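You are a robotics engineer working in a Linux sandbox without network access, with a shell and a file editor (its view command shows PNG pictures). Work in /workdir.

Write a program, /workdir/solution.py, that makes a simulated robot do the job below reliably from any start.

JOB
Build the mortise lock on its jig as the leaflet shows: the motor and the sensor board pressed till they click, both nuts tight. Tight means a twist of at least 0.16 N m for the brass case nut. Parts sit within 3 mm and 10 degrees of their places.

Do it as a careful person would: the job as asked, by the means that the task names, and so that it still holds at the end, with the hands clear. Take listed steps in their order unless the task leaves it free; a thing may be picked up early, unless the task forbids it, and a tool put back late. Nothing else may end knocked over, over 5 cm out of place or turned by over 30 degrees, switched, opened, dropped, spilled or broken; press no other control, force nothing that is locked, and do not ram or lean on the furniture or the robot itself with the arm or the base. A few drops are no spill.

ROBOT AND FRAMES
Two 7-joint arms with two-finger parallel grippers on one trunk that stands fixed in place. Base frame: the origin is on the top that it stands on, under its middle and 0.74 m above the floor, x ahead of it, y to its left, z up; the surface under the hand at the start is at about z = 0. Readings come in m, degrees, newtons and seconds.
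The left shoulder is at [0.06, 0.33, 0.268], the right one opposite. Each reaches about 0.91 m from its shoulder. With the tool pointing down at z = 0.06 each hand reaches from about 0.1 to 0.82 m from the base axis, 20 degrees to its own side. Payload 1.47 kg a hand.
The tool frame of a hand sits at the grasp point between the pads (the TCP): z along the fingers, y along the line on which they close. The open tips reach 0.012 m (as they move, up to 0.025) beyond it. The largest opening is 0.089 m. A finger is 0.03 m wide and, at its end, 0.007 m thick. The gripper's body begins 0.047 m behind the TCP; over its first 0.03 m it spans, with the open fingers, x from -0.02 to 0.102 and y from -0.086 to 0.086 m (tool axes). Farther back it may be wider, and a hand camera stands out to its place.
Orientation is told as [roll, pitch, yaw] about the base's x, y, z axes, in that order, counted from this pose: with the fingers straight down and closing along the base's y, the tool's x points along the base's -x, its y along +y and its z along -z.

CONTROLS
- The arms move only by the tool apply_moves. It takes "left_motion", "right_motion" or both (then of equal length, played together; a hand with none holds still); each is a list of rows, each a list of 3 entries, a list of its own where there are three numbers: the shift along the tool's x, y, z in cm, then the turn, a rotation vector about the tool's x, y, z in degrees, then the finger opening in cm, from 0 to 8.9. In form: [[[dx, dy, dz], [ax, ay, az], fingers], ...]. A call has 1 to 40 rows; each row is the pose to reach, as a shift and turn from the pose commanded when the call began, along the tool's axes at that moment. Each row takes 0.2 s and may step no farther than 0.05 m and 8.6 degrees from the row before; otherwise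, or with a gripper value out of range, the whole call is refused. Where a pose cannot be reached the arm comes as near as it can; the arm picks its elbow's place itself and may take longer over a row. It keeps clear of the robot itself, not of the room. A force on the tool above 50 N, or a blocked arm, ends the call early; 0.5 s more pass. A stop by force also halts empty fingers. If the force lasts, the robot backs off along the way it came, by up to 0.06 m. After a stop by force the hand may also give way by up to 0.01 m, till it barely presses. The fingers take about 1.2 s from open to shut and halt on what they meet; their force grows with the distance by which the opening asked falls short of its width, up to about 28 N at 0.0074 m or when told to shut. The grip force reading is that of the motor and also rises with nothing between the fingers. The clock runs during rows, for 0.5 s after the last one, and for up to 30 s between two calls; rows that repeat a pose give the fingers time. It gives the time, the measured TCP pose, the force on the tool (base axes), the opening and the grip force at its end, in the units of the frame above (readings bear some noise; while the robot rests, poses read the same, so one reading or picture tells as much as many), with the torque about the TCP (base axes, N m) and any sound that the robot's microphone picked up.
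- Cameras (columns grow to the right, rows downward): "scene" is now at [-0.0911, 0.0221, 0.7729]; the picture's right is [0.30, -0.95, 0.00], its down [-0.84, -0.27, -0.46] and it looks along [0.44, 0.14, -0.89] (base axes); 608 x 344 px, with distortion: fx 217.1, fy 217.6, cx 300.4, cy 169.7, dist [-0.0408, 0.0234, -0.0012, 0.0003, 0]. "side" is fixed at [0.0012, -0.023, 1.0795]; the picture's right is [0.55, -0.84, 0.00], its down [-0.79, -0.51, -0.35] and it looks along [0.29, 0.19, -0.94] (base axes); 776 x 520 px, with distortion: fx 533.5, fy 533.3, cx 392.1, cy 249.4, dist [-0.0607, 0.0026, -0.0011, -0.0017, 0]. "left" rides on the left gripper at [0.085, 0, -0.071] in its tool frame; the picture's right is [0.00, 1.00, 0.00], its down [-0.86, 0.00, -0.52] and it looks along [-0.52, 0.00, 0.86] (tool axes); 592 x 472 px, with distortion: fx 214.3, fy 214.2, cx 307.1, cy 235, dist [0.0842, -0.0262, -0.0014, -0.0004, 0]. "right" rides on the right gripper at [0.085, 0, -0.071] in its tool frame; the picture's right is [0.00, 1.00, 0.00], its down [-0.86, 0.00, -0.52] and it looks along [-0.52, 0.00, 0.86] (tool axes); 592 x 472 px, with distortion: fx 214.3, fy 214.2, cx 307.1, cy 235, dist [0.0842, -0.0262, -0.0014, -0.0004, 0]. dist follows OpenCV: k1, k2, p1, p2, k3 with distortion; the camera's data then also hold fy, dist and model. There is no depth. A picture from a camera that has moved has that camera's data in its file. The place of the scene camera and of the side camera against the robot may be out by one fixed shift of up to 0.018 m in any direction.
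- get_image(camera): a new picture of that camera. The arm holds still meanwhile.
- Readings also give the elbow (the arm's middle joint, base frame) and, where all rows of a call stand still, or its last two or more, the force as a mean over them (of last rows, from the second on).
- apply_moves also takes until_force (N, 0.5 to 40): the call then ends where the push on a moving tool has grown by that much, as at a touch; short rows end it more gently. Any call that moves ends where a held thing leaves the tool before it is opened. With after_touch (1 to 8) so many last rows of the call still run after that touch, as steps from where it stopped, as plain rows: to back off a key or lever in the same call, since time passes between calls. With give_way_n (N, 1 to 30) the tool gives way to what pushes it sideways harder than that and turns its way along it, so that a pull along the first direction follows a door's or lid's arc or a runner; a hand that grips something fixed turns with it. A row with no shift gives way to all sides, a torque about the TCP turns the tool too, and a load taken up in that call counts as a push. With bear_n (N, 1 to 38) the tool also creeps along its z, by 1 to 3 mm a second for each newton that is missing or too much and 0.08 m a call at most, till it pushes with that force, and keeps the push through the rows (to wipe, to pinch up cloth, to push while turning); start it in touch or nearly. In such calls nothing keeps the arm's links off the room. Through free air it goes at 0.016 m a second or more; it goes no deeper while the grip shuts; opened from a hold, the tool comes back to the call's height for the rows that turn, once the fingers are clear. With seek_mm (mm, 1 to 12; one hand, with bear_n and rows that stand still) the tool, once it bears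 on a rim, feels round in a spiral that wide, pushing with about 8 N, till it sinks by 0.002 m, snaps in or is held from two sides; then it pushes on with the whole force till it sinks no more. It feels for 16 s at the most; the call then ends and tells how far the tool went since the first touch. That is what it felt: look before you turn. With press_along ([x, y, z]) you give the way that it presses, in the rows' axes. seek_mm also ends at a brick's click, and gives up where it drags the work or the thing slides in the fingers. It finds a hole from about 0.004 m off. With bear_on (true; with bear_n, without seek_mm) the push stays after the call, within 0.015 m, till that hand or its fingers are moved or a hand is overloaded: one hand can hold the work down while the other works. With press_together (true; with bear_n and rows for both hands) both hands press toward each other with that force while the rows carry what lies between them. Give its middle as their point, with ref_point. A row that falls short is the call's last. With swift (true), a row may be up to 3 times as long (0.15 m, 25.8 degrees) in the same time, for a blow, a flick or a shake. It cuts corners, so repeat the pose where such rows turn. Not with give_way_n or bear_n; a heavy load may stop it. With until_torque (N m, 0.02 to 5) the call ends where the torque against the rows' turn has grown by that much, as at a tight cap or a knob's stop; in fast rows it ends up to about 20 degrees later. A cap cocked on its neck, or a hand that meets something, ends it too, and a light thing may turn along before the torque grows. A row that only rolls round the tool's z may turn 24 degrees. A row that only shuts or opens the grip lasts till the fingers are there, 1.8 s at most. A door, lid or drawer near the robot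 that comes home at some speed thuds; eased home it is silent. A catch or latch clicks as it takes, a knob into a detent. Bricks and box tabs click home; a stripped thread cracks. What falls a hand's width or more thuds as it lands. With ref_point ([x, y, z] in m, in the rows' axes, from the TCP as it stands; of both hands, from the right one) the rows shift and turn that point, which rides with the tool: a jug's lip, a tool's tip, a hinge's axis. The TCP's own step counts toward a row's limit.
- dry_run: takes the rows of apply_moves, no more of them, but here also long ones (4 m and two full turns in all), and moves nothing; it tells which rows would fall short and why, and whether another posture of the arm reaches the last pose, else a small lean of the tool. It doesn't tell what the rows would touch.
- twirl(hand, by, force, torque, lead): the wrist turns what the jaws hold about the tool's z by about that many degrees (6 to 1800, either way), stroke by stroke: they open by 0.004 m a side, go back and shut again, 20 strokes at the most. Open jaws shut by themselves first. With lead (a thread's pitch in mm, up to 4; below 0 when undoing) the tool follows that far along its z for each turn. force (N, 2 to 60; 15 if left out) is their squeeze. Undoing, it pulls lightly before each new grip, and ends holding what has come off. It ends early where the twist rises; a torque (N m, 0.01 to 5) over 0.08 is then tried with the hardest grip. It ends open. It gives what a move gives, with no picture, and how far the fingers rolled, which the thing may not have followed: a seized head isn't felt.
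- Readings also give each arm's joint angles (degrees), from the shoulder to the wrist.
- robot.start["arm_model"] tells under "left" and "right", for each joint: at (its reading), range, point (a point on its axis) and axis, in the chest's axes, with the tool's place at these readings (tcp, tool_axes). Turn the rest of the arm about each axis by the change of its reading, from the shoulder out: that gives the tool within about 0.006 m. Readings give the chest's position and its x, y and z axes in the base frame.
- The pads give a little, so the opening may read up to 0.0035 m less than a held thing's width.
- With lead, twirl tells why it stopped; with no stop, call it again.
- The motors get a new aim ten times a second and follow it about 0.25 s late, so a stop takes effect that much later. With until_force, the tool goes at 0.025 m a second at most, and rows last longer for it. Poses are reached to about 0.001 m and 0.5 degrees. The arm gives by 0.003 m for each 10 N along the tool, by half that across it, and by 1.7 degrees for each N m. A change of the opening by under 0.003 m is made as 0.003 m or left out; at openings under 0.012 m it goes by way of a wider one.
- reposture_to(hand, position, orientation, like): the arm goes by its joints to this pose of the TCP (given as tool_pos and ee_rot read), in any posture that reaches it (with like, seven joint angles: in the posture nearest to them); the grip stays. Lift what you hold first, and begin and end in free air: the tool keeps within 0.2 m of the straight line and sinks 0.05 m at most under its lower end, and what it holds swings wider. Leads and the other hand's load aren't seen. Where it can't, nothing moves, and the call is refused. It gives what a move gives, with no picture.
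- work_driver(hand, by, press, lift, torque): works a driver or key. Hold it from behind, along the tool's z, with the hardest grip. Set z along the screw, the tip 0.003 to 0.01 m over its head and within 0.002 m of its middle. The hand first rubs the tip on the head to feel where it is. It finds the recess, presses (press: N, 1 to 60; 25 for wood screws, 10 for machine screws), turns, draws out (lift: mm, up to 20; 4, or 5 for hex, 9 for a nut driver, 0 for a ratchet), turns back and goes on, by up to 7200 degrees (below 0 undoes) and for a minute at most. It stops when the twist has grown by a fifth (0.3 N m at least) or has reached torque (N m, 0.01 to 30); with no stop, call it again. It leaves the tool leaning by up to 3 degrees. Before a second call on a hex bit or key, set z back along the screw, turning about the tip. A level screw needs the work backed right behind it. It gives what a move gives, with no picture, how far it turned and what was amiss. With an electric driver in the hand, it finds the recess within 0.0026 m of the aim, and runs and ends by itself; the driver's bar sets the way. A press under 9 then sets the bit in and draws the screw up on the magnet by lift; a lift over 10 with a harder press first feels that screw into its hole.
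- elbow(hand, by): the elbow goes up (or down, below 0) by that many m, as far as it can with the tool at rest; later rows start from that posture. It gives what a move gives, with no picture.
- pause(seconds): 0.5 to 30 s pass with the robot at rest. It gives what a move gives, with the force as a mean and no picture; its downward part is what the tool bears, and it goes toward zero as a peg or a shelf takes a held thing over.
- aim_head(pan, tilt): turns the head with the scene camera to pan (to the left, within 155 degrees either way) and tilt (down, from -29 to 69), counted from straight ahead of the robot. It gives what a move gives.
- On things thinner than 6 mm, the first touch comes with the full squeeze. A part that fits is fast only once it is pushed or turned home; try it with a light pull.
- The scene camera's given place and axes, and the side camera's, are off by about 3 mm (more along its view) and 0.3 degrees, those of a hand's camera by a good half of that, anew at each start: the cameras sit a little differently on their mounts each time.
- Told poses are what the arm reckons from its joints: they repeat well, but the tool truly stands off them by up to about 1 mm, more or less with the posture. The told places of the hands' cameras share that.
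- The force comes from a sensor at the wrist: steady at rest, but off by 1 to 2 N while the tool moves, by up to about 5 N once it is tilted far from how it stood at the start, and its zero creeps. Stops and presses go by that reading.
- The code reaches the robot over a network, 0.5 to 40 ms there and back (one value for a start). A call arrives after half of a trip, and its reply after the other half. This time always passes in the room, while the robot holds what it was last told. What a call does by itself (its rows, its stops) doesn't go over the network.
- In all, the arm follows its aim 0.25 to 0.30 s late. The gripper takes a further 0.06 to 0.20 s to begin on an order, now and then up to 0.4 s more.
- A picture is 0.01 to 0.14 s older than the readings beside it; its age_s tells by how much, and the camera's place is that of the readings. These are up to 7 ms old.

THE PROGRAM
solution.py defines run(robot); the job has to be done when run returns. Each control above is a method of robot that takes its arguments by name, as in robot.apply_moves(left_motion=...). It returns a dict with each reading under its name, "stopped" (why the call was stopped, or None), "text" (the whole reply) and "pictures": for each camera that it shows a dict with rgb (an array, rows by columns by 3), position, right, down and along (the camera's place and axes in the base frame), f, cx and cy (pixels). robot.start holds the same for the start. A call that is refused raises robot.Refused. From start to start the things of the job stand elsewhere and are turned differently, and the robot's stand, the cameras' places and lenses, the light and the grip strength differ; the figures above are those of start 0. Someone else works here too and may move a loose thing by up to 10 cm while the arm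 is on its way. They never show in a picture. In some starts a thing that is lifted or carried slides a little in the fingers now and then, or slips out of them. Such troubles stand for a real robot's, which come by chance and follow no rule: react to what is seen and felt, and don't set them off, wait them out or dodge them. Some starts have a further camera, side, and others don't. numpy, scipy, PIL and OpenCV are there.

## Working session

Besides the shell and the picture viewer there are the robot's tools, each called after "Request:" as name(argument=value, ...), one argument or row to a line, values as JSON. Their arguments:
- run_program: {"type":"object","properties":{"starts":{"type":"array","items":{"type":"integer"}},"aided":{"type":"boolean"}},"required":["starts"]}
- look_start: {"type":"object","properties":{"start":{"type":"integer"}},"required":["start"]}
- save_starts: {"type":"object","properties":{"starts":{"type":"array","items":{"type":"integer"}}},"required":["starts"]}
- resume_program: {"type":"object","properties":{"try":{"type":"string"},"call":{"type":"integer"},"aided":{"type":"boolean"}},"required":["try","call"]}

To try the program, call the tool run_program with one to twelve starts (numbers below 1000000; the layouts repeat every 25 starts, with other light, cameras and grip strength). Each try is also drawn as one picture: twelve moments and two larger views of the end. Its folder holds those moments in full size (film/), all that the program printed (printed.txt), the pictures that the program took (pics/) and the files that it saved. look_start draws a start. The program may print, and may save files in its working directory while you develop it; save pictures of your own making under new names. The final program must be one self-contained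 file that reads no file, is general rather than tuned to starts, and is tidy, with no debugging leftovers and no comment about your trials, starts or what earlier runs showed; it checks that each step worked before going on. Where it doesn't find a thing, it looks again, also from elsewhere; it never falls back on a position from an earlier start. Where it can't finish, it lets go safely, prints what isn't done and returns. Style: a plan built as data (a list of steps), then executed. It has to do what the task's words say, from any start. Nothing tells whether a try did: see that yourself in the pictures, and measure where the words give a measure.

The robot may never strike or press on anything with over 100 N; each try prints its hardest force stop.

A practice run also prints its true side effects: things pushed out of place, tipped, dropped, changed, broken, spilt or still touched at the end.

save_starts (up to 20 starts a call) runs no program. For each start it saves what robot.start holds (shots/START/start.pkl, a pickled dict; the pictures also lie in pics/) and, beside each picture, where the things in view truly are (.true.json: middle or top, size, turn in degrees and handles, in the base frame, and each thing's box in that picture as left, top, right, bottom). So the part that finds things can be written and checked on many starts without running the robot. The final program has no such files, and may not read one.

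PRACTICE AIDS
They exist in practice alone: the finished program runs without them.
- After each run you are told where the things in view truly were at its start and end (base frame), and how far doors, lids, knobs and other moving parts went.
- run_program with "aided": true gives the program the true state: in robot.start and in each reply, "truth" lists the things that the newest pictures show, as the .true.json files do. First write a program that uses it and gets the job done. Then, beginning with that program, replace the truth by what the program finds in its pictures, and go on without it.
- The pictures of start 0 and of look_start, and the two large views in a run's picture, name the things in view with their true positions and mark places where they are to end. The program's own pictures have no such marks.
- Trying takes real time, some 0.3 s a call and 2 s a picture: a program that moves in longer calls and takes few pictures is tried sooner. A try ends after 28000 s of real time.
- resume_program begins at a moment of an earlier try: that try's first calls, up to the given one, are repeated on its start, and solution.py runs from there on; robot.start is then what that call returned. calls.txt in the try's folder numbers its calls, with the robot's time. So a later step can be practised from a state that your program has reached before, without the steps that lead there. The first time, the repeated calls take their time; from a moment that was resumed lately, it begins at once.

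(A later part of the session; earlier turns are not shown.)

```bash
cd /workdir && cat src/g_bench.py
```

```text
# ---------------------------------------------------------------- what is where, and how to get there

class Bench:
    """Both arms and all that is known about the table."""

    def __init__(self, robot):
        self.robot = robot
        self.arms = [Arm(robot, side) for side in ('right', 'left')]
        self.fixed = [Thing('column', pose=pose(*arm.base), tall=True) for arm in self.arms]
        self.fixed.append(Thing('pole', pose=pose(), tall=True))
        self.things = inventory()
        self.jig, self.tray = self.things[:2]
        self.fitted = {}                # the parts in the lock, with their poses in the jig's frame
        self.table = None               # points within reach, each with the radius of bare mat around it
        self.working = None             # the arm that is over the table

    def known(self, *apart):
        return [t for t in self.fixed + self.things if t.pose is not None and t not in apart]

    def room(self, tools, opening, apart=None, arm=None):
        """The least gap between the things and a hand, with the arm's load, over some tool poses."""
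        hand = hand_skin(opening)
        if arm and arm.held:
            hand, apart = np.r_[hand, level(apply(arm.hold, skin_of(arm.held.shape)), 0)], arm.held
        points = np.concatenate([apply(T, hand[:, :3]) for T in tools])
        margins = np.tile(hand[:, 3], len(tools))
        low = points[:, 2] < 130
        gaps = [(points[:, 2] - margins).min() + 2]
        for thing in self.known(apart):
            near = slice(None) if thing.tall else low
            gaps.append((thing.clearance(points[near]) - margins[near]).min(initial=99) - 2 * thing.tall)
        return min(gaps)

    def lifted(self, arm, tool, rise=0.0, gap=6.0, openings=()):
        """The tool lifted by at least the rise, until it is as free as it gets, also at other openings."""
        goals, gaps = [aloft(tool, tool[2, 3] + rise + more) for more in range(0, 300, 8)], []
        for goal in goals:
            gaps.append(min(self.room([goal], opening, arm=arm) for opening in (arm.span, *openings)))
            if gaps[-1] > gap:
                return goal
        return goals[np.argmax(np.array(gaps) > max(gaps) - 2)]

    def draw_back(self, arm, rise, opening):
        """Takes an empty hand into free air and sets its fingers there."""
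        tool = self.lifted(arm, arm.aim, rise, openings=((arm.span + opening) / 2, opening))
        if tool[2, 3] > arm.aim[2, 3] + 1:
            arm.go(tool, step=15)
        arm.set_gap(opening)

    def paths(self, arm, start, goal):
        """Free ways from one free pose to another: the lowest first, then those by way of open air."""
        enough = min(8.0, self.room([start], arm.span, arm=arm) - 1, max(self.room([goal], arm.span, arm=arm) - 1, 0))
        bearing = (arm.polar(start[:3, 3])[1] + arm.polar(goal[:3, 3])[1]) / 2
        for detour, height in itertools.product((False, True), (0, 90, 110, 140, 180, 230, 300)):
            via = [hand_pose(*arm.at(330, bearing), max(height, 180), bearing + 180)] * detour
            first, last = ([pose(z=height - T[2, 3]) @ T] * int(height > T[2, 3] + 1) for T in (start, goal))
            stops = first + via + last + [goal]
            poses = [T for a, b in zip([start] + stops, stops) for T in arm.route(a, b, 16, 10)]
            if self.room(poses, arm.span, arm=arm) > enough:
                yield stops

    def travel(self, arm, goal):
        self.take_turn(arm)
        before = arm.wrist(arm.aim)
        stops = next((stops for stops in self.paths(arm, arm.aim, goal) if arm.reaches(stops)), None)
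        if stops is None:
            raise NoWay(f'there is no free way for the {arm.side} hand')
        arm.go(*stops)
        if abs(arm.wrist(goal) - before) > 40:
            arm.lift_elbow()

    def take_turn(self, arm):
        """Parks the other arm, so that only one is over the table."""
        if self.working not in (None, arm):
            self.travel(self.working, PARKED[self.working.side])
        self.working = arm

    def look(self, arm, tool=None):
        """A picture from a pose, or from where the hand is."""
        if tool is not None:
            self.travel(arm, tool)
        view = arm.picture()
        for thing in self.known():
            if thing.tall:
                cover_up(view, view.free, thing.shape.solids, thing.pose, 2)
        return view

    def glance(self, arm, tools):
        """Pictures from some poses, or from free ones over them or nearer the jig, as far as the arm gets there."""
        views = []
        for tool in tools:
            inward = np.array([300.0, 170.0]) - tool[:2, 3]
            shifts = (0,) if self.room([tool], arm.span, arm=arm) > 6 else (0, 40, 80)
            options = [self.lifted(arm, pose(*inward * shift / (norm(inward) + 1)) @ tool) for shift in shifts]
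            with contextlib.suppress(NoWay):
                views.append(self.look(arm, min(options, key=lambda T: norm((T - tool)[:3, 3])
                                                + 500 * (self.room([T], arm.span, arm=arm) < 3))))
        return views

    def look_round(self, arm, point):
        """Close pictures of a point from three sides."""
        self.take_turn(arm)
        self.draw_back(arm, 0, WIDEST)
        distance, bearing = arm.polar(point)
        yaws = (270, 180, 90) if arm.wrist(arm.aim) > 180 else (90, 180, 270)
        spot = arm.at(np.clip(distance, 230, 680), bearing)
        return self.glance(arm, [hand_pose(*spot, 102, bearing + yaw) for yaw in yaws])

    def sweep(self):
        """Pictures of the whole table."""
        return [view for arm in sorted(self.arms, key=lambda arm: arm is not self.working)
                for view in self.glance(arm, [hand_pose(*arm.at(distance, bearing), LOOKOUT, bearing + yaw)
                                              for distance, bearing, yaw in STATIONS[arm.side]])]

    def find(self, thing, search):
        hints = [] if thing.pose is None else [thing.pose]
        if thing.name == 'bar' and self.tray.pose is not None:
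            hints += [self.tray.pose @ pose(yaw=turn) @ pose(*SOCKET) for turn in (0, 180)]
        return search.find(thing, self.known(thing), hints)

    def find_all(self, things, search):
        """Finds upright things; where several fit at one place, the best fit takes it and the rest search again."""
        fits = {thing: self.find(thing, search) for thing in things}
        while fits:
            thing = max(fits, key=lambda thing: fits[thing].worth)
            fit = fits.pop(thing)
            trace('found', thing, fit)
            if fit.worth:
                thing.pose = fit.pose
                for other, rival in fits.items():
                    if rival.worth and thing.clearance(apply(rival.pose, [other.shape.middle]))[0] < 8:
                        fits[other] = self.find(other, search)

    def survey(self):
        """Looks over the whole table, calibrates both cameras on the jig and finds everything."""
        if self.working is None:
            for arm in self.arms[::-1]:
                arm.go(pose(z=20) @ arm.aim)
            self.arms[1].go(PARKED['left'])
        views = self.sweep()
        search = Search(views)
        for thing in self.things:
            if thing.large:
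                self.find_all([thing], search)
        if self.jig.pose is None:
            raise Setback('the jig is not to be seen')
        for arm in sorted(self.arms, key=lambda arm: arm is not self.working):
            self.calibrate(arm)
        for view in views:
            view.pose = view.told @ view.arm.mount
        search = Search(views)
        for thing in self.things[1:]:
            if thing.large:
                self.find_all([thing], search)
        self.find_all([thing for thing in self.things if not thing.large], search)
        self.fixed += [Thing(thing.stand, pose=pose(z=-thing.foot) @ thing.pose) for thing in self.known() if thing.stand]
        spots = Chart(views, 0).spots()
        reach = cdist(spots[:, :2], list(COLUMNS.values())).min(1)
        free = np.min([t.clearance(level(spots[:, :2], 1.0)) for t in self.known() if t.tall], 0) > 20
        self.table = spots[free & (reach > 150) & (reach < 760) & (spots[:, 0] > 110)]

    def calibrate(self, arm):
        """Finds how the camera sits on the hand from pictures of the jig."""
        views = self.look_round(arm, self.jig.pose[:3, 3])
        if len(views) < 2:
            raise Setback(f'the {arm.side} hand does not get over the jig')
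        cameras, fit = [inv(v.told) @ self.jig.pose for v in views], Fit()
        for reach in (10, 6, 3):
            fit = fit_edges(self.jig.shape, views, lambda x: [twist(x[6:]) @ C @ twist(x[:6]) for C in cameras],
                            [3, 3, 0.01, 0.05, 0.05, 1, 2, 2, 2, 0.25, 0.25, 0.25], reach, start=fit.x)
        trace('calibrated', arm, fit, self.jig.pose @ twist(fit.x[:6]))
        if fit.match < 0.35:
            raise Setback('the jig does not look as it should')
        arm.mount, arm.calibrated = inv(twist(fit.x[6:])), True
        self.jig.pose = self.jig.pose @ pose(*fit.x[:2], 0, fit.x[5])

    def see(self, part, views):
        """Measures an upright part in close pictures; tells whether it lies about as it was thought to."""
        before, found, guesses = part.pose, self.find(part, Search(views)), []
        if found.worth:
            turn = yaw_of(inv(before) @ found.pose)
            turn -= wrap(turn, part.period) if part.period else 0
            guesses = [found.pose @ pose(yaw=flip - turn) for flip in (0, 180)[:1 + ('tumbler' in part.name)]]
        prior = [2, 2, 0, 0, 0, 4 if part.period else 0]
        fit = max((fit_pose(part.shape, views, T, prior, 5) for T in guesses), key=lambda f: f.match, default=Fit())
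        trace('see', part, views, fit)
        if fit.match < 0.3 or tint(views, part.shape, fit.pose) < 0.3:
            part.lose()
            return False
        part.pose = pose(*fit.pose[:2, 3], part.foot, yaw_of(fit.pose))
        return part.alike(before, part.pose, 4, 13)

    def examine(self, part, place, hints):
        """The best fit of a part in close pictures of a place; a trace far from their middle is followed."""
        fit, others = Fit(), self.known(part)
        for _ in range(2):
            arm = min(self.arms, key=lambda arm: arm.polar(place)[0] + 150 * (arm is not self.working))
            if not (views := self.look_round(arm, place)):
                break
            spots = np.r_[[place[:2]], self.table[norm(self.table[:, :2] - place[:2], axis=1) < 140, :2]]
            standing = Search(views).find(part, others).pose
            fit = Traces(views, part, others).locate(spots, [T for T in (*hints, standing) if T is not None])
            trace('examined', part, place, fit)
            if fit.worth < 0.15 or norm((apply(fit.pose, part.shape.middle) - place)[:2]) < 70:
                break
            place = apply(fit.pose, part.shape.middle)
        return fit

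    def haunts(self, part):
        """Where a lost part may be, and what fit is good enough there: its last place, then the whole table."""
        if part.last is not None:
            yield apply(part.last, part.shape.middle), 0.22
        for place in Traces(self.sweep(), part, self.known(part)).places(self.table[:, :2], 5):
            yield place, 0.33

    def hunt(self, part, seat):
        """Searches for a lost part, which may lie any way up or in its seat."""
        best = Fit()
        for place, enough in self.haunts(part):
            best = max(best, self.examine(part, place, (seat, part.last)), key=lambda fit: fit.worth)
            if best.worth > enough:
                break
        if best.worth < 0.2:
            raise Setback(f'the {part.name} is not to be seen')
        part.lay(best.pose)

    def see_jig(self, views):
        """Measures the jig in close pictures, with what is fitted or held as cover."""
        masks = [view.free.copy() for view in views]
        for view, mask in zip(views, masks):
            if view.arm.held:
                cover_up(view, mask, view.arm.held.shape.solids, view.tool @ view.arm.hold, 3)
        shape = self.jig.shape.behind(np.eye(4), [(part.shape, T) for part, T in self.fitted.items()])
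        fit = fit_pose(shape, views, self.jig.pose, [2, 2, 0.1, 0.15, 0.15, 0.5], 6, masks)
        trace('jig', shape, views, fit)
        if fit.match < 0.3:
            raise Setback('the jig does not look as it should')
        self.jig.pose = pose(*fit.pose[:2, 3], FLOOR, yaw_of(fit.pose))
        for part, T in self.fitted.items():
            part.pose = self.jig.pose @ T
```

```bash
cd /workdir && cat src/h_job.py
```

```text
# ---------------------------------------------------------------- carrying out the steps

@dataclass
class Way:
    """How a part is to be taken."""
    cost: float
    arm: Arm
    tool: np.ndarray            # the tool in the part's frame as it lies
    width: float
    opening: float
    squares: bool = False
    turn: float = 0.0           # the part's turn from how it lies to how it is seated, where it is symmetric


def tightness(gap):
    return np.inf if gap < 0.2 else 2.0 / min(gap, 5.0) - 0.4


class Job(Bench):
    """The steps of the plan, each tried anew until its part is found in its seat."""

    def __init__(self, robot):
        super().__init__(robot)
        self.misses = []                # tool poses at which a grip has failed in this step
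        self.slides = 0                 # how often its part has seemed to slide in the fingers
        self.tight = False              # whether its part has been screwed tight

    def seat(self, step, turn=0.0):
        return self.jig.pose @ pose(*step.seat, turn)

    def straddle(self, part, tool, width):
        """The cost of bringing the open fingers down around a part, and the opening for it."""
        tools = [tool @ pose(z=-back) for back in ((2,) if tool[2, 2] < -0.99 else (2, 25, 60))]
        failed = sum(max(1 - norm(untwist(inv(tool) @ miss) * [1, 1, 1, 0.5, 0.5, 0.5]) / 20, 0) for miss in self.misses)
        return min((tightness(self.room(tools, width + spare, part) - 0.5) + cost + 2 * failed, width + spare)
                   for spare, cost in ((10, 0), (5, 0.6)))

    def ways(self, step, part):
        """The ways in which the hand fits both around the part and into the lock, the best first."""
        grip, ways = step.grip, []
        for rank, tool in grip.tools() if tilt_of(part.pose) < 50 else ():
            rank += 0.3 * (apply(inv(tool), part.shape.centre)[0] < -3)
            takes, sets = [], []
            for turn in np.arange(0, 360, part.period or 15):
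                there, here = pose(z=step.drop) @ self.seat(step, turn) @ tool, part.pose @ pose(yaw=turn) @ tool
                sets.append((there, tightness(self.room([there], grip.width + 4, part)), turn))
                takes.append((here, *self.straddle(part, here, grip.width), turn))
            for arm in self.arms:
                best = [sorted((cost + arm.strain(T), *rest) for T, cost, *rest in options)[:2] for options in (takes, sets)]
                for (cost, opening, turn), (more, seat_turn) in itertools.product(*best):
                    ways.append(Way(rank + cost + more, arm, pose(yaw=turn) @ tool, grip.width, opening,
                                    grip.squares, seat_turn - turn))
        return sorted((way for way in ways if way.cost < np.inf), key=lambda way: way.cost)

    def rough_ways(self, part):
        """Ways to take a part that only serve to move it or to set it upright, the best first."""
        grips = [(cost + best_rest(part, tool, width)[0], tool, width) for cost, tool, width in pinches(part)]
        options = [(cost + arm.strain(part.pose @ tool), arm, tool, width)
                   for cost, tool, width in grips for arm in self.arms]
        ways = []
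        for cost, arm, tool, width in sorted((o for o in options if o[0] < np.inf), key=lambda o: o[0]):
            more, opening = self.straddle(part, part.pose @ tool, width)
            if more < np.inf:
                ways.append(Way(cost + more, arm, tool, width, opening))
            if len(ways) == 60:
                break
        return sorted(ways, key=lambda way: way.cost)

    def choose(self, part, ways, step=None):
        """The first of the ways that the arm can follow, or None."""
        for way in ways[:30]:
            self.take_turn(way.arm)
            here = part.pose @ way.tool
            stops = [aloft(here, 110), raised(here, 30), here, pose(z=30) @ here]
            if step:
                there = self.seat(step, way.turn) @ way.tool
                stops += [raised(there, 60), there]
            if way.arm.reaches(stops):
                trace('way', way, here, stops[-1])
                return way
        return None

    def two_looks(self, arm, tool, rise):
        """Pictures from just before a pose and from straight over it, where the hand ends."""
        near = self.lifted(arm, tool, rise)
        options = (self.lifted(arm, near @ pose(x, y)) for x, y in ((-65, 0), (-20, 50), (-20, -50)))
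        far = next((T for T in options if arm.strain(T) < np.inf and arm.reaches([near, T, near])), raised(near, 50))
        return [self.look(arm, far), self.look(arm, near)]

    def grip(self, part, way):
        """Looks at a part closely and grips it; tells whether it lay as the way was planned for."""
        arm, leeway = way.arm, 2.8 + 1.5 * len(self.misses)
        self.draw_back(arm, 0, way.opening)
        self.misses.append(part.pose @ way.tool)
        if not part.stands:
            self.travel(arm, self.lifted(arm, part.pose @ way.tool, 20))
        elif not (self.see(part, self.two_looks(arm, part.pose @ way.tool, 30))
                  and self.room([part.pose @ way.tool @ pose(z=-2)], way.opening, part) > 0):
            self.misses.pop()
            return False
        goal = part.pose @ way.tool
        if arm.feel(aloft(goal, arm.aim[2, 3]), raised(goal, 6), step=4) or arm.feel(goal):
            if arm.tool[2, 3] > goal[2, 3] + leeway:
                raise Setback(f'the fingers met something over the {part.name}')
        arm.set_gap(0)
        trace('gripped', arm, way.width)
        if not max(way.width - 4, SHUT) < arm.opening < way.width + 2:
            raise Setback(f'the {part.name} is not rightly between the fingers')
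        # The pads centre the part, and square it if it has flat sides.
        slip = untwist(inv(goal) @ arm.tool)
        hold = inv(way.tool @ pose(slip[0], 0, slip[2], 0 if way.squares else slip[5]))
        arm.held, arm.hold, arm.width, arm.heard = part, hold, max(way.width, arm.opening), ''
        arm.hold = self.see_held(arm, [arm.picture()], [0.1, 0.1, 0, 0, 0, 1.5 if part.period else 0]).pose
        return True

    def lift(self, arm):
        """Lifts what the hand has gripped, unless it is stuck."""
        rest, name = arm.aim, arm.held.name
        if arm.feel(pose(z=8) @ rest, step=4, force=12):
            self.let_go(arm)
            raise Setback(f'the {name} is stuck')
        self.misses.pop()
        arm.go(self.lifted(arm, pose(z=30) @ rest, gap=10), step=15)

    @staticmethod
    def see_held(arm, views, prior, reach=4.0, start=None):
        """Fits the held part's pose in the tool's frame; the prior is given in the tool's axes."""
        middle, cameras = apply(arm.hold, arm.held.shape.middle) * [0, 0, 1], [inv(v.pose) @ v.tool for v in views]
        fit = fit_edges(arm.held.shape, views, lambda x: [C @ about(middle, x) @ arm.hold for C in cameras],
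                        np.maximum(prior, 1e-3), reach, start=start)
        fit.pose = about(middle, fit.x) @ arm.hold
        trace('held', arm, views[-1], fit, start)
        return fit

    def watch_hold(self, arm, views):
        """Measures the held part anew; tells whether it has slid down in the fingers."""
        shape, view, spin = arm.held.shape, views[-1], bool(arm.held.period)
        fit = self.see_held(arm, views, [0.05, 0.05, 0.05, 0, 0.2, 0.2 * spin])
        starts = [[0, 0, z, 0, pitch, 0] for z in (0, 2.5, 5, 8, 11) for pitch in (0, -7, 7)]
        slid = max((self.see_held(arm, views, [0.2, 0.1, 4, 0, 5, 0.5 * spin], 5, x) for x in starts),
                   key=lambda f: f.match)
        before, after = (view.pixels(apply(view.tool @ T, shape.facets[0])) for T in (arm.hold, slid.pose))
        sunk = (apply(slid.pose, shape.centre) - apply(arm.hold, shape.centre))[2]
        trace('slid', arm, fit, slid, norm(after - before, axis=1).mean())
        sure = slid.match > fit.match + 0.12 and norm(after - before, axis=1).mean() > 2.5 and sunk > 1
        arm.hold = slid.pose if sure and self.slides < 3 else fit.pose
        return arm.hold is slid.pose

    def let_go(self, arm):
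        arm.held.pose, arm.held = arm.tool @ arm.hold, None
        arm.set_gap(arm.width + 4.5)
        arm.go(raised(arm.aim, 6), step=3)
        self.draw_back(arm, 26, arm.gap)

    def spots(self, arm):
        """Places of bare mat with room around them, the nearest to the held part first."""
        part, here = arm.held, (arm.aim @ arm.hold)[:2, 3]
        radius = norm(part.shape.points - part.shape.centre, axis=1).max()
        distances = cdist(self.table[:, :2], [arm.base, *COLUMNS.values()])
        spots = self.table[(self.table[:, 2] > radius + 14) & (distances[:, 0] < 560) & (distances.min(1) > 240), :2]
        rings = np.concatenate([disc(0, 0, r) for r in np.linspace(0, 1, 5)])
        for thing in self.known(part):
            points = (spots[:, None] + rings * (radius + (80 if thing.tall else 16))).reshape(-1, 2)
            spots = spots[thing.clearance(level(points, 1.0)).reshape(-1, len(rings)).min(1) > 4]
        return sorted(spots, key=lambda xy: norm(xy - here))

    def lay_outs(self, arm, step):
        """Poses of the held part on free spots, as upright as may be and easily taken again, each with the tool's."""
        part = arm.held
        _, rest, release = best_rest(part, inv(arm.hold), arm.width)
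        for xy in self.spots(arm)[:60:4]:
            options = []
            for turn in range(0, 360, 30):
                part.pose = pose(*xy, 0, turn) @ rest
                tool = pose(*xy, 0, turn) @ release @ inv(arm.hold)
                cost = abs(arm.wrist(tool) - arm.wrist(arm.aim)) / 90 + arm.strain(tool)
                cost += self.straddle(part, tool, arm.width)[0]
                if cost < np.inf and step and part.period:
                    cost += min((way.cost for way in self.ways(step, part)), default=20)
                options.append((cost, part.pose, tool))
            for cost, lying, tool in sorted(options, key=lambda option: option[0]):
                if cost < np.inf and arm.reaches([pose(z=30) @ tool, tool, raised(tool, 30)]):
                    yield lying, tool
                    break

    def vacant(self, arm, lying):
        """Tells from a picture whether the mat is still bare where the held part is to lie."""
        view, shape = self.look(arm), arm.held.shape
        cover_up(view, view.free, shape.solids, view.tool @ arm.hold, 8)
        spots = apply(lying, shape.facets[0][::10])[:, None, :2] + disc(0, 0, 10, 8)
        uv = view.pixels(level(spots.reshape(-1, 2), 0.0))[None]
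        seen = view.look_up(view.free, uv) > 0
        taken = (view.look_up(colour_image(view, 'mat'), uv)[seen] < 0.2).sum() / (seen.sum() + 20)
        trace('vacant', view, uv[seen], taken)
        return taken < 0.1

    def set_down(self, arm, step=None):
        """Lays the held part on the mat; an early touch counts as the mat once it has come at two spots."""
        part, touches = arm.held, []
        for lying, tool in self.lay_outs(arm, step):
            with contextlib.suppress(NoWay):
                self.travel(arm, self.lifted(arm, pose(z=30) @ tool))
                if not self.vacant(arm, lying):
                    continue
                arm.feel(pose(z=25) @ tool, pose(z=6) @ tool, step=4) or arm.feel(pose(z=-1.5) @ tool)
                early = arm.tool[2, 3] - tool[2, 3]
                trace('laid', arm, early)
                if early < 3 or any(abs(early - touch) < 1.5 for touch in touches):
                    self.let_go(arm)
                    part.lay(lying)
                    return
                touches.append(early)
                arm.go(pose(z=30) @ tool)
        raise Setback(f'there is no place for the {part.name}')

    def height(self, arm):
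        """How high the held part is over the floor of the case."""
        return (inv(self.jig.pose) @ arm.tool @ arm.hold)[2, 3]

    def lower(self, step, way):
        """Carries the held part over its seat and feels it down, a little aside each time that it catches."""
        arm, low, (x, y, _) = way.arm, step.seat[2] + step.drop, step.seat

        def tool_for(dx, dy, height):
            return upright(self.jig.pose @ pose(x + dx, y + dy, height, way.turn)) @ inv(arm.hold)

        views = self.two_looks(arm, tool_for(0, 0, low), POST_TOP + 6 - low)
        self.see_jig(views)
        if self.watch_hold(arm, views):
            self.slides += 1
            tool = tool_for(0, 0, low)
            if (step.finish == 'screw' or norm(split(tool)[2]) > 15 or self.room([tool], arm.width + 4, arm.held) < 0.2
                    or not arm.reaches([pose(z=30) @ tool, tool])):
                raise Setback(f'the {arm.held.name} has slid too far in the fingers')
        top = max(self.height(arm), POST_TOP + 2)
        for dx, dy in ((0, 0), (0, -0.4), (0.8, 0), (-0.8, 0), (0, -1.0), (0, 0.8), (1.6, -0.3), (-1.6, -0.3)):
            stops = [tool_for(dx, dy, top)]
            if step.shy:
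                stops = [tool_for(dx, dy - 1.3, top), tool_for(dx, dy - 1.3, step.shy + 1), tool_for(dx, dy, step.shy)]
            for force in (5, 10):
                touched = arm.feel(*stops, tool_for(dx, dy, low - (0 if step.drop else 2)), force=force)
                trace('lowered', arm, step, touched, untwist(inv(self.jig.pose) @ arm.tool @ arm.hold))
                if self.height(arm) < low + step.proud:
                    return
                stops = []
            top = max(self.height(arm) + 4, (step.shy or 0) + 4)
            arm.go(pose(z=top - self.height(arm)) @ arm.aim)
        raise Setback(f'the {arm.held.name} does not go into its seat')

    def place(self, arm, step, part):
        """Lets the part go in its seat; tells whether it is seen there."""
        self.let_go(arm)
        return self.check(arm, step, part)

    def press(self, arm, step, part):
        """Presses on the part with the shut fingers, harder and harder, until it clicks."""
        (x, y, _), yaw, _ = split(arm.aim)
        top = hand_pose(x, y, self.seat(step)[2, 3] + part.shape.high[2] + tip_reach(0), yaw)
        self.let_go(arm)
        over = arm.aim
        arm.set_gap(0)
        for _ in range(3):
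            if 'snap' not in arm.heard:
                arm.feel(raised(top, 8), step=4) or arm.feel(raised(top, -3))
                trace('note', 'press touch', arm.tool[2, 3] - top[2, 3], arm.force)
                while 'snap' not in arm.heard and arm.force[2] < 46 and arm.aim[2, 3] > top[2, 3] - 22:
                    arm.push(np.clip((48 - arm.force[2]) / 3.3, 0.5, 3))
                    if arm.reply['stopped']:
                        break
                trace('note', 'pressed', arm.tool[2, 3] - top[2, 3], arm.force, arm.heard)
                arm.go(raised(top, 6), over, step=4)
        if 'snap' not in arm.heard:
            raise Setback(f'the {part.name} does not click')
        return True

    def screw(self, arm, step, part):
        """Runs the nut down its post until it is tight; tells whether it is seen down on the cover."""
        start, turns, rolled = arm.aim, self.height(arm) - step.seat[2], 0.0
        part.pose, arm.held = self.seat(step), None
        while rolled < 360 * (turns + 5):
            stopped = arm.twirl(1800, force=15, torque=NUT_TORQUE, lead=1.0)
            rolled += max(arm.reply['fingers rolled'], 100)
            trace('note', 'twirled', self.height(arm), rolled, stopped, arm.heard)
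            if stopped:
                break
            arm.go(pose(z=arm.tool[2, 3] - start[2, 3]) @ start)
        arm.go(raised(arm.aim, 6), step=3)
        if not (stopped and 'torque asked' in stopped):
            raise Setback(f'the {part.name} does not get tight')
        self.tight = True
        return self.check(arm, step, part)

    def check(self, arm, step, part):
        """Tells from two pictures whether a part sits in its seat."""
        self.draw_back(arm, 0, max(arm.gap, 50))
        views = self.glance(arm, [arm.aim, arm.aim @ pose(x=-65)])
        seat = self.seat(step)
        others = [(thing.shape, thing.pose) for thing in (self.jig, *self.fitted)]
        fit = fit_pose(part.shape.behind(seat, others), views, seat, [1, 1, 1, 2, 2, 3 if part.period else 0], 5)
        trace('check', step, part, views, fit, untwist(inv(self.jig.pose) @ fit.pose))
        part.pose = fit.pose
        if fit.match > 0.3 and self.seated(step, part):
            return True
        part.lose()
        return False

    def seated(self, step, part, proud=0.0):
        """Tells whether a part lies in its seat, or at most so much over it."""
        return any(part.alike(part.pose, pose(z=z) @ self.seat(step), 2.7, 8) for z in np.arange(0, proud + 0.1))

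    def attempt(self, step, part):
        """Brings a part a stage nearer to its seat; tells whether it sits there."""
        if part.pose is None:
            self.hunt(part, self.seat(step))
            if self.seated(step, part) and (step.finish == 'place' or self.tight):
                return True
        way = self.choose(part, self.ways(step, part), step)
        if way is None:
            self.rearrange(step, part)
            return False
        threaded = step.finish == 'screw' and self.seated(step, part, step.proud)
        if not self.grip(part, way):
            return False
        if not threaded:
            self.lift(way.arm)
            self.lower(step, way)
        return getattr(self, step.finish)(way.arm, step, part)

    def rearrange(self, step, part):
        """Lays a part where, and as, it can be taken for its seat."""
        way, stood = self.choose(part, self.rough_ways(part)), part.stands
        if way is None:
            raise Setback(f'there is no way to take the {part.name}')
        if self.grip(part, way):
            self.lift(way.arm)
            self.set_down(way.arm, step)
            if not (stood and part.stands):
                part.lose()

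    def recover(self, step=None):
        """Draws the working hand back into free air, and lays down what it still holds."""
        arm = self.working
        if arm.held and arm.opening < SHUT:
            arm.held.pose, arm.held = arm.tool @ arm.hold, None
        if arm.held:
            arm.width = arm.opening
        elif arm.gap == 0:
            arm.set_gap(arm.opening + 5)
        goals = self.lifted(arm, arm.aim, 30), self.lifted(arm, pose(z=20) @ arm.aim)
        arm.go(next((goal for goal in goals if arm.reaches([goal])), arm.aim), step=8)
        if arm.held:
            self.set_down(arm, step)

    def build(self, step):
        """Fits the step's part; after a setback it is looked for anew."""
        part = next(t for t in self.things if t.name == step.part and t not in self.fitted)
        self.misses, self.slides, self.tight, trouble = [], 0, False, None
        for attempt in range(16):
            trace('step', self, step, attempt)
            try:
                if trouble:
                    self.recover(step)
                    part.lose()
                trouble = None
                if self.attempt(step, part):
                    self.fitted[part], part.pose = pose(*step.seat), self.seat(step)
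                    return
            except (Setback, self.robot.Refused) as setback:
                trace('note', 'SETBACK', setback)
                trouble = setback
        raise Setback(trouble or f'the {part.name} does not stay in its seat')

    def withdraw(self):
        """Empties the working hand and parks it."""
        for _ in range(3):
            with contextlib.suppress(Setback, self.robot.Refused):
                self.recover()
                self.travel(self.working, PARKED[self.working.side])
                return


def run(robot):
    job, steps = Job(robot), list(PLAN)
    try:
        job.survey()
        while steps:
            job.build(steps[0])
            steps.pop(0)
    except (Setback, robot.Refused) as setback:
        print(f'Stopped because {setback}. Not fitted: {", ".join(step.part for step in steps)}.')
    if job.working:
        job.withdraw()
```

```bash
cd /workdir && cat exp/devtrace.py rv.py tr.sh sm.sh py.sh tmp/mc.py; cat tmp/agg.py; cat tmp/sub.py
```

```text
# ---- development only
import time as _time, pickle as _pickle, os as _os
np.set_printoptions(precision=2, suppress=True, linewidth=220)
_log = open('trace.txt', 'w'); _S = dict(calls=0, pics=0, crops=[], step='survey', truth={}, n=0, t=0)
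_NAME={'brass latch bolt':'latch bolt','red bolt spring':'spring','bronze follower':'follower','steel dead bolt':'dead bolt','brass tumbler plate':'brass tumbler','blue tumbler plate':'blue tumbler','copper tumbler plate':'copper tumbler','large white gear':'white gear','small black gear':'black gear','yellow spacer sleeve':'sleeve','mortise case cover':'cover','square handle bar':'bar','brass case nut':'nut','worm drive motor':'motor','bolt sensor board':'sensor board'}
class _Robot:
    def __init__(s, r): s._r = r; s.start = r.start; s.Refused = r.Refused
    def __getattr__(s, k):
        f = getattr(s._r, k)
        def call(**kw):
            d = f(**kw); _S['calls'] += 1
            if 't' in d: _S['t'] = d['t']
            if d.get('truth'): _S['truth'] = d['truth']
            extra = {a: b for a, b in d.items() if a not in s.start and a not in ('truth',) and 'mean force' not in a and 'stopped in row' not in a and 'joints allow' not in a and 'out of reach' not in a}
            if extra and k not in ('get_image', 'dry_run'): _p('   extra', k, str(extra)[:300])
            return d
        return call
def _p(*a): print(f"[{_S['calls']} {_S['t']:.0f}s]", *a, file=_log, flush=True)
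def _u(T): u = untwist(T); return np.r_[u[:3], tilt_of(T), yaw_of(T)]
def _h(T): p, y, l = split(T); return np.r_[p, y, norm(l)]
def _crop(view, shape, T, text, size=260, pad=14):
    C = inv(view.pose) @ T; s = Sites(view, shape, C, 2.0, spacing=3.0); uv = view.project(apply(C, shape.points))
    x0, y0 = np.clip(uv.min(0) - pad, 0, [view.width - 8, view.height - 8]).astype(int); x1, y1 = np.clip(uv.max(0) + pad, [x0 + 8, y0 + 8], [view.width, view.height]).astype(int)
    k = size / max(x1 - x0, y1 - y0); im = cv2.resize(view.rgb[y0:y1, x0:x1, ::-1].astype(np.uint8), None, fx=k, fy=k, interpolation=cv2.INTER_CUBIC)
    for p in s.uv:
        q = (p - [x0, y0] + 0.5) * k - 0.5; cv2.circle(im, (int(q[0] * 16), int(q[1] * 16)), 10, (255, 0, 255), -1, cv2.LINE_AA, 4)
    out = np.zeros((size + 2, size + 2, 3), np.uint8); out[:im.shape[0], :im.shape[1]] = im
    cv2.putText(out, f'{view.index} {text}', (3, 12), 0, 0.4, (0, 255, 255), 1, cv2.LINE_AA); _S['crops'].append(out)
def _flush():
    c = _S['crops']
    if c:
        c += [c[0] * 0] * (-len(c) % 7); cv2.imwrite(f"fit_{_S['n']:02d}_{_S['step'].replace(' ', '_')}.jpg", np.vstack([np.hstack(c[i:i + 7]) for i in range(0, len(c), 7)]), [1, 92])
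    _S['crops'] = []; _S['n'] += 1
def _true(name, T):
    best = None
    for t in _S['truth']:
        if _NAME.get(t['name']) == name:
            sh = SHAPES[name]; c = apply(T, (sh.low + sh.high) / 2); e = np.r_[c - 1000 * np.array(t['centre']), wrap(yaw_of(T) - t['yaw']), t['tilt']]
            if best is None or norm(e[:2]) < norm(best[:2]): best = e
    return '' if best is None else f'err {best}'
_views = []
def trace(kind, *a):
    if kind == 'picture':
        v = a[0]; _S['pics'] += 1; v.index = _S['pics']; _S['last'] = _S.get('last', [])[-2:] + [v]
        _views.append(dict(index=v.index, side=v.arm.side, tool=v.tool, told=v.told, mount=v.arm.mount, span=v.arm.span, opening=v.arm.opening, held=v.arm.held and v.arm.held.name, hold=v.arm.hold, focal=v.focal, centre=v.centre, dist=v.dist, truth=_S['truth'], step=_S['step']))
        _pickle.dump(_views, open('views.pkl', 'wb'))
    elif kind == 'play':
        arm, n, guard, stopped, miss = a
        if stopped or norm(miss[:3]) > 1.5 or _os.environ.get('ALL') or True: _p('  play', arm.side, n, guard or '', (stopped or '')[:110].replace(": the force on the tool changed by as much as was asked; the commanded pose now lies on the row's line", ' TOUCH')[:90], _h(arm.tool), 'miss', miss[[0, 1, 2, 5]], 'F', arm.force, f'w {arm.opening:.1f}')
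    elif kind == 'dry':
        if 'short' in a[1]: _p('  dry', a[1][:200].replace('\n', ' '))
    elif kind == 'candidate': _p('   cand', a[0], np.array(a[1:4]), a[4][[0, 1, 5]])
    elif kind in ('found', 'refound', 'hunted'): _p(kind, a[0].name, a[1].worth and (round(float(a[1].worth), 3), round(float(a[1].match), 2), _u(a[1].pose)))
    elif kind == 'calibrated': _p(kind, a[0].side, a[1].x[6:], round(a[1].match, 2), untwist(a[2]))
    elif kind == 'see':
        part, views, fit = a
        if fit.pose is None: return _p('see', part.name, 'NOTHING')
        _p('see', part.name, f'm {fit.match:.2f} c {tint(views, part.shape, fit.pose):.2f}', _u(fit.pose), 'd', fit.x, _true(part.name, fit.pose))
        for v in views: _crop(v, part.shape, fit.pose, 'see')
    elif kind == 'held':
        arm, v, fit, start = a
        if start is None: _p('held', f'm {fit.match:.2f} n {fit.length:.0f}', fit.x, _true(arm.held.name, v.tool @ fit.pose)); _crop(v, arm.held.shape, v.tool @ fit.pose, 'held', pad=30)
    elif kind == 'slid': _p('slid?', f'{a[1].match:.2f} -> {a[2].match:.2f} px {a[3]:.1f}', a[2].x)
    elif kind == 'vacant':
        _p('vacant', len(a[1]), f'taken {a[2]:.2f}'); im = a[0].rgb[:, :, ::-1].astype(np.uint8).copy()
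        for p in a[1][::5]: cv2.circle(im, (int(p[0]), int(p[1])), 0, (255, 0, 255))
        _S['crops'].append(im[110:372, 170:432])
    elif kind == 'guess': _S.setdefault('guesses', []).append(a)
    elif kind == 'examined':
        part, place, fit = a; g = sorted(_S.pop('guesses', []), key=lambda o: -o[1].worth)
        _p('examined', part.name, place, f'worth {fit.worth:.2f}', *(() if fit.pose is None else (f'm {fit.match:.2f} s {g[0][2]:.2f} c {g[0][3]:.2f} sh {g[0][4]:.2f} su {g[0][5]:.2f}', _u(part.righted(fit.pose)), _true(part.name, part.righted(fit.pose)), 'TRUE', [(1000 * np.array(t['centre']), t['tilt']) for t in _S['truth'] if _NAME.get(t['name']) == part.name], 'next', [round(float(o[1].worth), 2) for o in g if not part.alike(o[1].pose, fit.pose, 4, 15)][:2])))
        for v in _S['last'][-3:] if fit.pose is not None else (): _crop(v, part.shape, fit.pose, 'hunt', pad=30)
    elif kind == 'laid': _p('laid', f'early {a[1]:.1f}', _u(a[0].held.righted(a[0].tool @ a[0].hold)), 'hand', _h(a[0].tool))
    elif kind == 'jig':
        shape, views, fit = a; _p('jig', f'm {fit.match:.2f}', untwist(fit.pose)); _crop(views[-1], shape, fit.pose, 'jig')
    elif kind == 'way':
        way, here, there = a; _p('way', way.arm.side, f'cost {way.cost:.2f} open {way.opening:.1f}', _h(here), _h(there))
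    elif kind == 'gripped': _p('gripped', f'{a[0].opening:.1f} of {a[1]}', a[0].force, a[0].reply[a[0].side + '_grip_force'])
    elif kind == 'lowered': _p('lowered', a[2], a[3] - np.r_[a[1].seat, 0, 0, 0], a[0].force)
    elif kind == 'check':
        step, part, views, fit, u = a; _p('check', part.name, f'm {fit.match:.2f}', u - np.r_[step.seat, 0, 0, 0], _true(part.name, fit.pose))
        for v in views: _crop(v, part.shape, fit.pose, 'check', pad=30)
    elif kind == 'step':
        job, step, attempt = a; _flush(); _S['step'] = step.part; _p('=====', PLAN.index(step), step.part, attempt, f'cpu {_time.process_time():.0f}')
        r = job.robot; job.robot = None
        for arm in job.arms: arm.robot = None
        state = dict(calls=_S['calls'], pics=_S['pics'], index=PLAN.index(step), job={k: v for k, v in job.__dict__.items() if k not in ('things', 'fixed', 'jig', 'tray', 'fitted', 'arms', 'working')}, fixed=[t.__dict__ for t in job.fixed], things=[t.__dict__ for t in job.things], fitted={job.things.index(t): T for t, T in job.fitted.items()}, arms=[{k: v for k, v in arm.__dict__.items() if k != 'held'} for arm in job.arms], held=[arm.held and job.things.index(arm.held) for arm in job.arms], working=job.working and job.arms.index(job.working))
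        _pickle.dump(state, open(f"state_{_S['calls']:04d}.pkl", 'wb')); job.robot = r
        for arm in job.arms: arm.robot = r
    else: _p(kind, *[str(x).replace('\n', ' | ') for x in a])
_run = run
if HOOK: exec(open(HOOK).read())
def run(robot):
    robot = _Robot(robot)
    try:
        if RESUME:
            st = _pickle.load(open(RESUME, 'rb')); job = Job(robot); _S['calls'] = st['calls']
            job.__dict__.update({k: v for k, v in st['job'].items() if k != 'robot'})
            job.fixed = [Thing(d['name'], pose=d['pose'], tall=d['tall']) for d in st['fixed']]
            order = []
            for d in st['things']:
                t = next(t for t in job.things if t.name == d['name'] and t not in order); order.append(t); t.__dict__.update({k: d[k] for k in ('pose', 'foot', 'last')})
            for arm, d in zip(job.arms, st['arms']): arm.__dict__.update({k: v for k, v in d.items() if k != 'robot'})
            job.fitted = {order[i]: T for i, T in st['fitted'].items()}; job.working = None if st['working'] is None else job.arms[st['working']]
            if 'hook' in globals(): hook(job)
            for step in PLAN[st['index']:STOP]: job.build(step)
            job.withdraw()
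        else:
            del PLAN[STOP:]; _run(robot)
    except Exception:
        import traceback; _p(traceback.format_exc()); print(traceback.format_exc()[-600:])
    _flush(); import resource; _p('end', f'cpu {_time.process_time():.0f} mem {resource.getrusage(0).ru_maxrss >> 10}')
from dev import *
import json,os
class A: pass
def load_views(run):
    d=glob.glob(f'/workdir/runs/{run}*')[0];meta=pickle.load(open(d+'/views.pkl','rb'))
    fs=[f for f in sorted(glob.glob(d+'/pics/*.png'),key=lambda f:int(os.path.basename(f).split('_')[0])) if not os.path.basename(f).startswith('000') and ('left' in f or 'right' in f)]
    V=[None]
    pos=[1000*np.array(json.load(open(f[:-4]+'.json'))['position']) for f in fs];k=0;pairs=[]
    for m in meta:
        while k<len(fs) and norm(pos[k]-m['told'][:3,3])>0.2: k+=1
        if k<len(fs): pairs.append((m,fs[k]));k+=1
    for m,f in pairs:
        j=json.load(open(f[:-4]+'.json'));j['rgb']=cv2.imread(f)[:,:,::-1];v=View(j);v.told=m['told'];v.focal=m['focal'];v.centre=m['centre'];v.dist=m['dist']
        v.m=m;v.file=f;v.index=m['index'];v.tool=m['tool'];v.pose=v.told@m['mount'];v.arm=A();v.arm.held=None;v.arm.side=m['side']
        v.free[int(v.centre[1]+0.73*v.focal[1]):]=0
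        for fg in finger_poses(m['span'] if m['held'] else m['opening']): cover_up(v,v.free,FINGER_PIECES,v.tool@fg,5 if np.allclose(m['mount'],np.eye(4)) else 1)
        V.append(v)
    return V
def bgr(v): return v.rgb[:,:,::-1].astype(np.uint8)
class FakeRobot:
    def __init__(s): s.start=pickle.load(open('/workdir/shots/0/start.pkl','rb'))
def load_job(path):
    st=pickle.load(open(path,'rb'));job=Job(FakeRobot())
    job.__dict__.update({k:v for k,v in st['job'].items() if k!='robot'})
    job.fixed=[Thing(d['name'],pose=d['pose'],tall=d['tall']) for d in st['fixed']]
    order=[]
    for d in st['things']:
        t=next(t for t in job.things if t.name==d['name'] and t not in order);order.append(t);t.__dict__.update({k:d[k] for k in ('pose','foot','last')})
    for arm,d in zip(job.arms,st['arms']): arm.__dict__.update({k:v for k,v in d.items() if k!='robot'})
    job.fitted={order[i]:T for i,T in st['fitted'].items()};job.working=None if st['working'] is None else job.arms[st['working']]
    return job,PLAN[st['index']]
def gaps(job,tool,opening,apart=()):
    sk=hand_skin(opening);P=apply(tool,sk[:,:3]);out=[]
    for t in job.known(*apart):
        g=t.clearance(P)-sk[:,3]
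        if g.min()<6: out.append((t.name,round(float(g.min()),1),sk[g.argmin(),:3].round(0).tolist()))
    return out
#!/bin/bash
# usage: tr.sh RUN [from-pattern] [lines] [all]
f=$(ls -d /workdir/runs/$1 /workdir/runs/$1* 2>/dev/null|head -1)/trace.txt
awk -v p="${2:-=====}" '$0~p{f=1} f' $f | if [ -z "$4" ]; then grep -v " cand \|found\|play" ; else grep -v " cand \|found"; fi | awk '!(/ dry / && prev) {print} {prev=/ dry /}' | sed 's/  */ /g; s/np.float64//g; s/array//g' | cut -c1-${W:-190} | head -${3:-60}
#!/bin/bash
# summary of drops and recoveries
f=$(ls -d /workdir/runs/$1 /workdir/runs/$1* 2>/dev/null|head -1)/trace.txt
awk -v p="${2:-=====}" '$0~p{f=1} f' $f | grep "DROP\|SETBACK\|examined\|laid\|Traceback\|Error\|^\[.*end \|NOTHING\|check" | grep -v "slipped in the fingers\| dry \|worth 0.0" | sed 's/  */ /g; s/np.float64//g; s/array//g; s/ err .[^]]*. TRUE/ TRUE/; s/[][(),]//g; s/\([0-9]\.[0-9][0-9]\?\) /\1 /g; s/ s [-0-9.]* c [0-9.]* sh [0-9.]* su [0-9.]*//' | cut -c1-${W:-210} | head -${3:-60}
#!/bin/bash
cd /workdir && PYTHONPATH=$PYTHONPATH:/workdir exec python "$@"
from rv import *
import sys,time
rng=np.random.default_rng(int(sys.argv[1]))
runs=['025_start1','025_start11','025_start25','025_start27','025_start30','023_start4','023_start6','023_start7','023_start8','022_start3','022_start9']
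t0=time.time();n=0;rough=0;bad=[]
while time.time()-t0<float(sys.argv[2]):
    r=runs[rng.integers(len(runs))];S=sorted(glob.glob(f'runs/{r}/state_*.pkl'))
    f=S[rng.integers(len(S))];st=pickle.load(open(f,'rb'))
    for d in st['things']: d['last']=None
    job,step=load_job(f)
    part=next(t for t in job.things if t.name==step.part and t not in job.fitted)
    if part.pose is None or part.stand or not part.stands: continue
    a=rng.uniform(0,7);d=rng.uniform(50,100)
    part.pose=pose(d*np.cos(a),d*np.sin(a))@part.pose
    P=apply(part.pose,part.shape.facets[0])
    if min(t.clearance(P).min() for t in job.known(part))<3 or P[:,0].min()<20 or P[:,1].max()>760: continue
    n+=1;job.misses=[];TR.clear()
    if job.ways(step,part): continue
    rough+=1
    if not job.rough_ways(part):
        g=sorted((round(float(t.clearance(P).min())),t.name) for t in job.known(part))[:2]
        print('NOWAY',r,part.name,part.pose[:2,3],round(yaw_of(part.pose)),g,flush=True);bad.append((f,job.things.index(part),part.pose))
print(n,rough,len(bad));pickle.dump(bad,open(f'tmp/bad{sys.argv[1]}.pkl','wb'))
import re,glob,sys,collections,numpy as np
np.set_printoptions(precision=2,suppress=True,linewidth=200)
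D=collections.defaultdict(list);L=collections.defaultdict(list);N=collections.defaultdict(list)
for pat in sys.argv[1:]:
  for f in sorted(glob.glob(f'/workdir/runs/{pat}*/trace.txt')):
    part=None;cur=None
    for l in open(f):
        m=re.search(r'===== \d+ (.*) \d+ cpu',l)
        if m or 'DROP' in l:
            if cur: L[part].append(cur[-1]);N[part].append(len(cur))
            cur=None
            if m: part=m[1]
        m=re.search(r'slid\? (\S+) -> (\S+) px (\S+) \[(.*)\]',l)
        if m: D[part].append([float(m[1]),float(m[2]),float(m[3]),*np.array(m[4].split(),float)[[2,4]]]);cur=[]
        m=re.search(r'lowered \w+ \[(.*?)\]',l)
        if m and cur is not None: cur.append(float(m[1].split()[2]))
for p,v in D.items():
    v=np.array(v);print(f'{p:15s} n {len(v)} m {np.median(v[:,0]):.2f}->{np.median(v[:,1]):.2f} px {np.median(v[:,2]):.1f}/{v[:,2].max():.1f} z,pitch {np.median(v[:,3:],0)}  low {np.median(L[p]):.1f} tries {N[p]}')
def sub(f,a,b):
    f='/workdir/src/'+[x for x in __import__('os').listdir('/workdir/src') if x.startswith(f+'_')][0] if len(f)==1 else f
    s=open(f).read();assert s.count(a)==1,(f,a,s.count(a));open(f,'w').write(s.replace(a,b))
def between(f,a,z,b):
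    f='/workdir/src/'+[x for x in __import__('os').listdir('/workdir/src') if x.startswith(f+'_')][0] if len(f)==1 else f
    s=open(f).read();assert s.count(a)==1,(f,a,s.count(a));i=s.index(a);j=s.index(z,i+1) if z else len(s);open(f,'w').write(s[:i]+b+s[j:])
```

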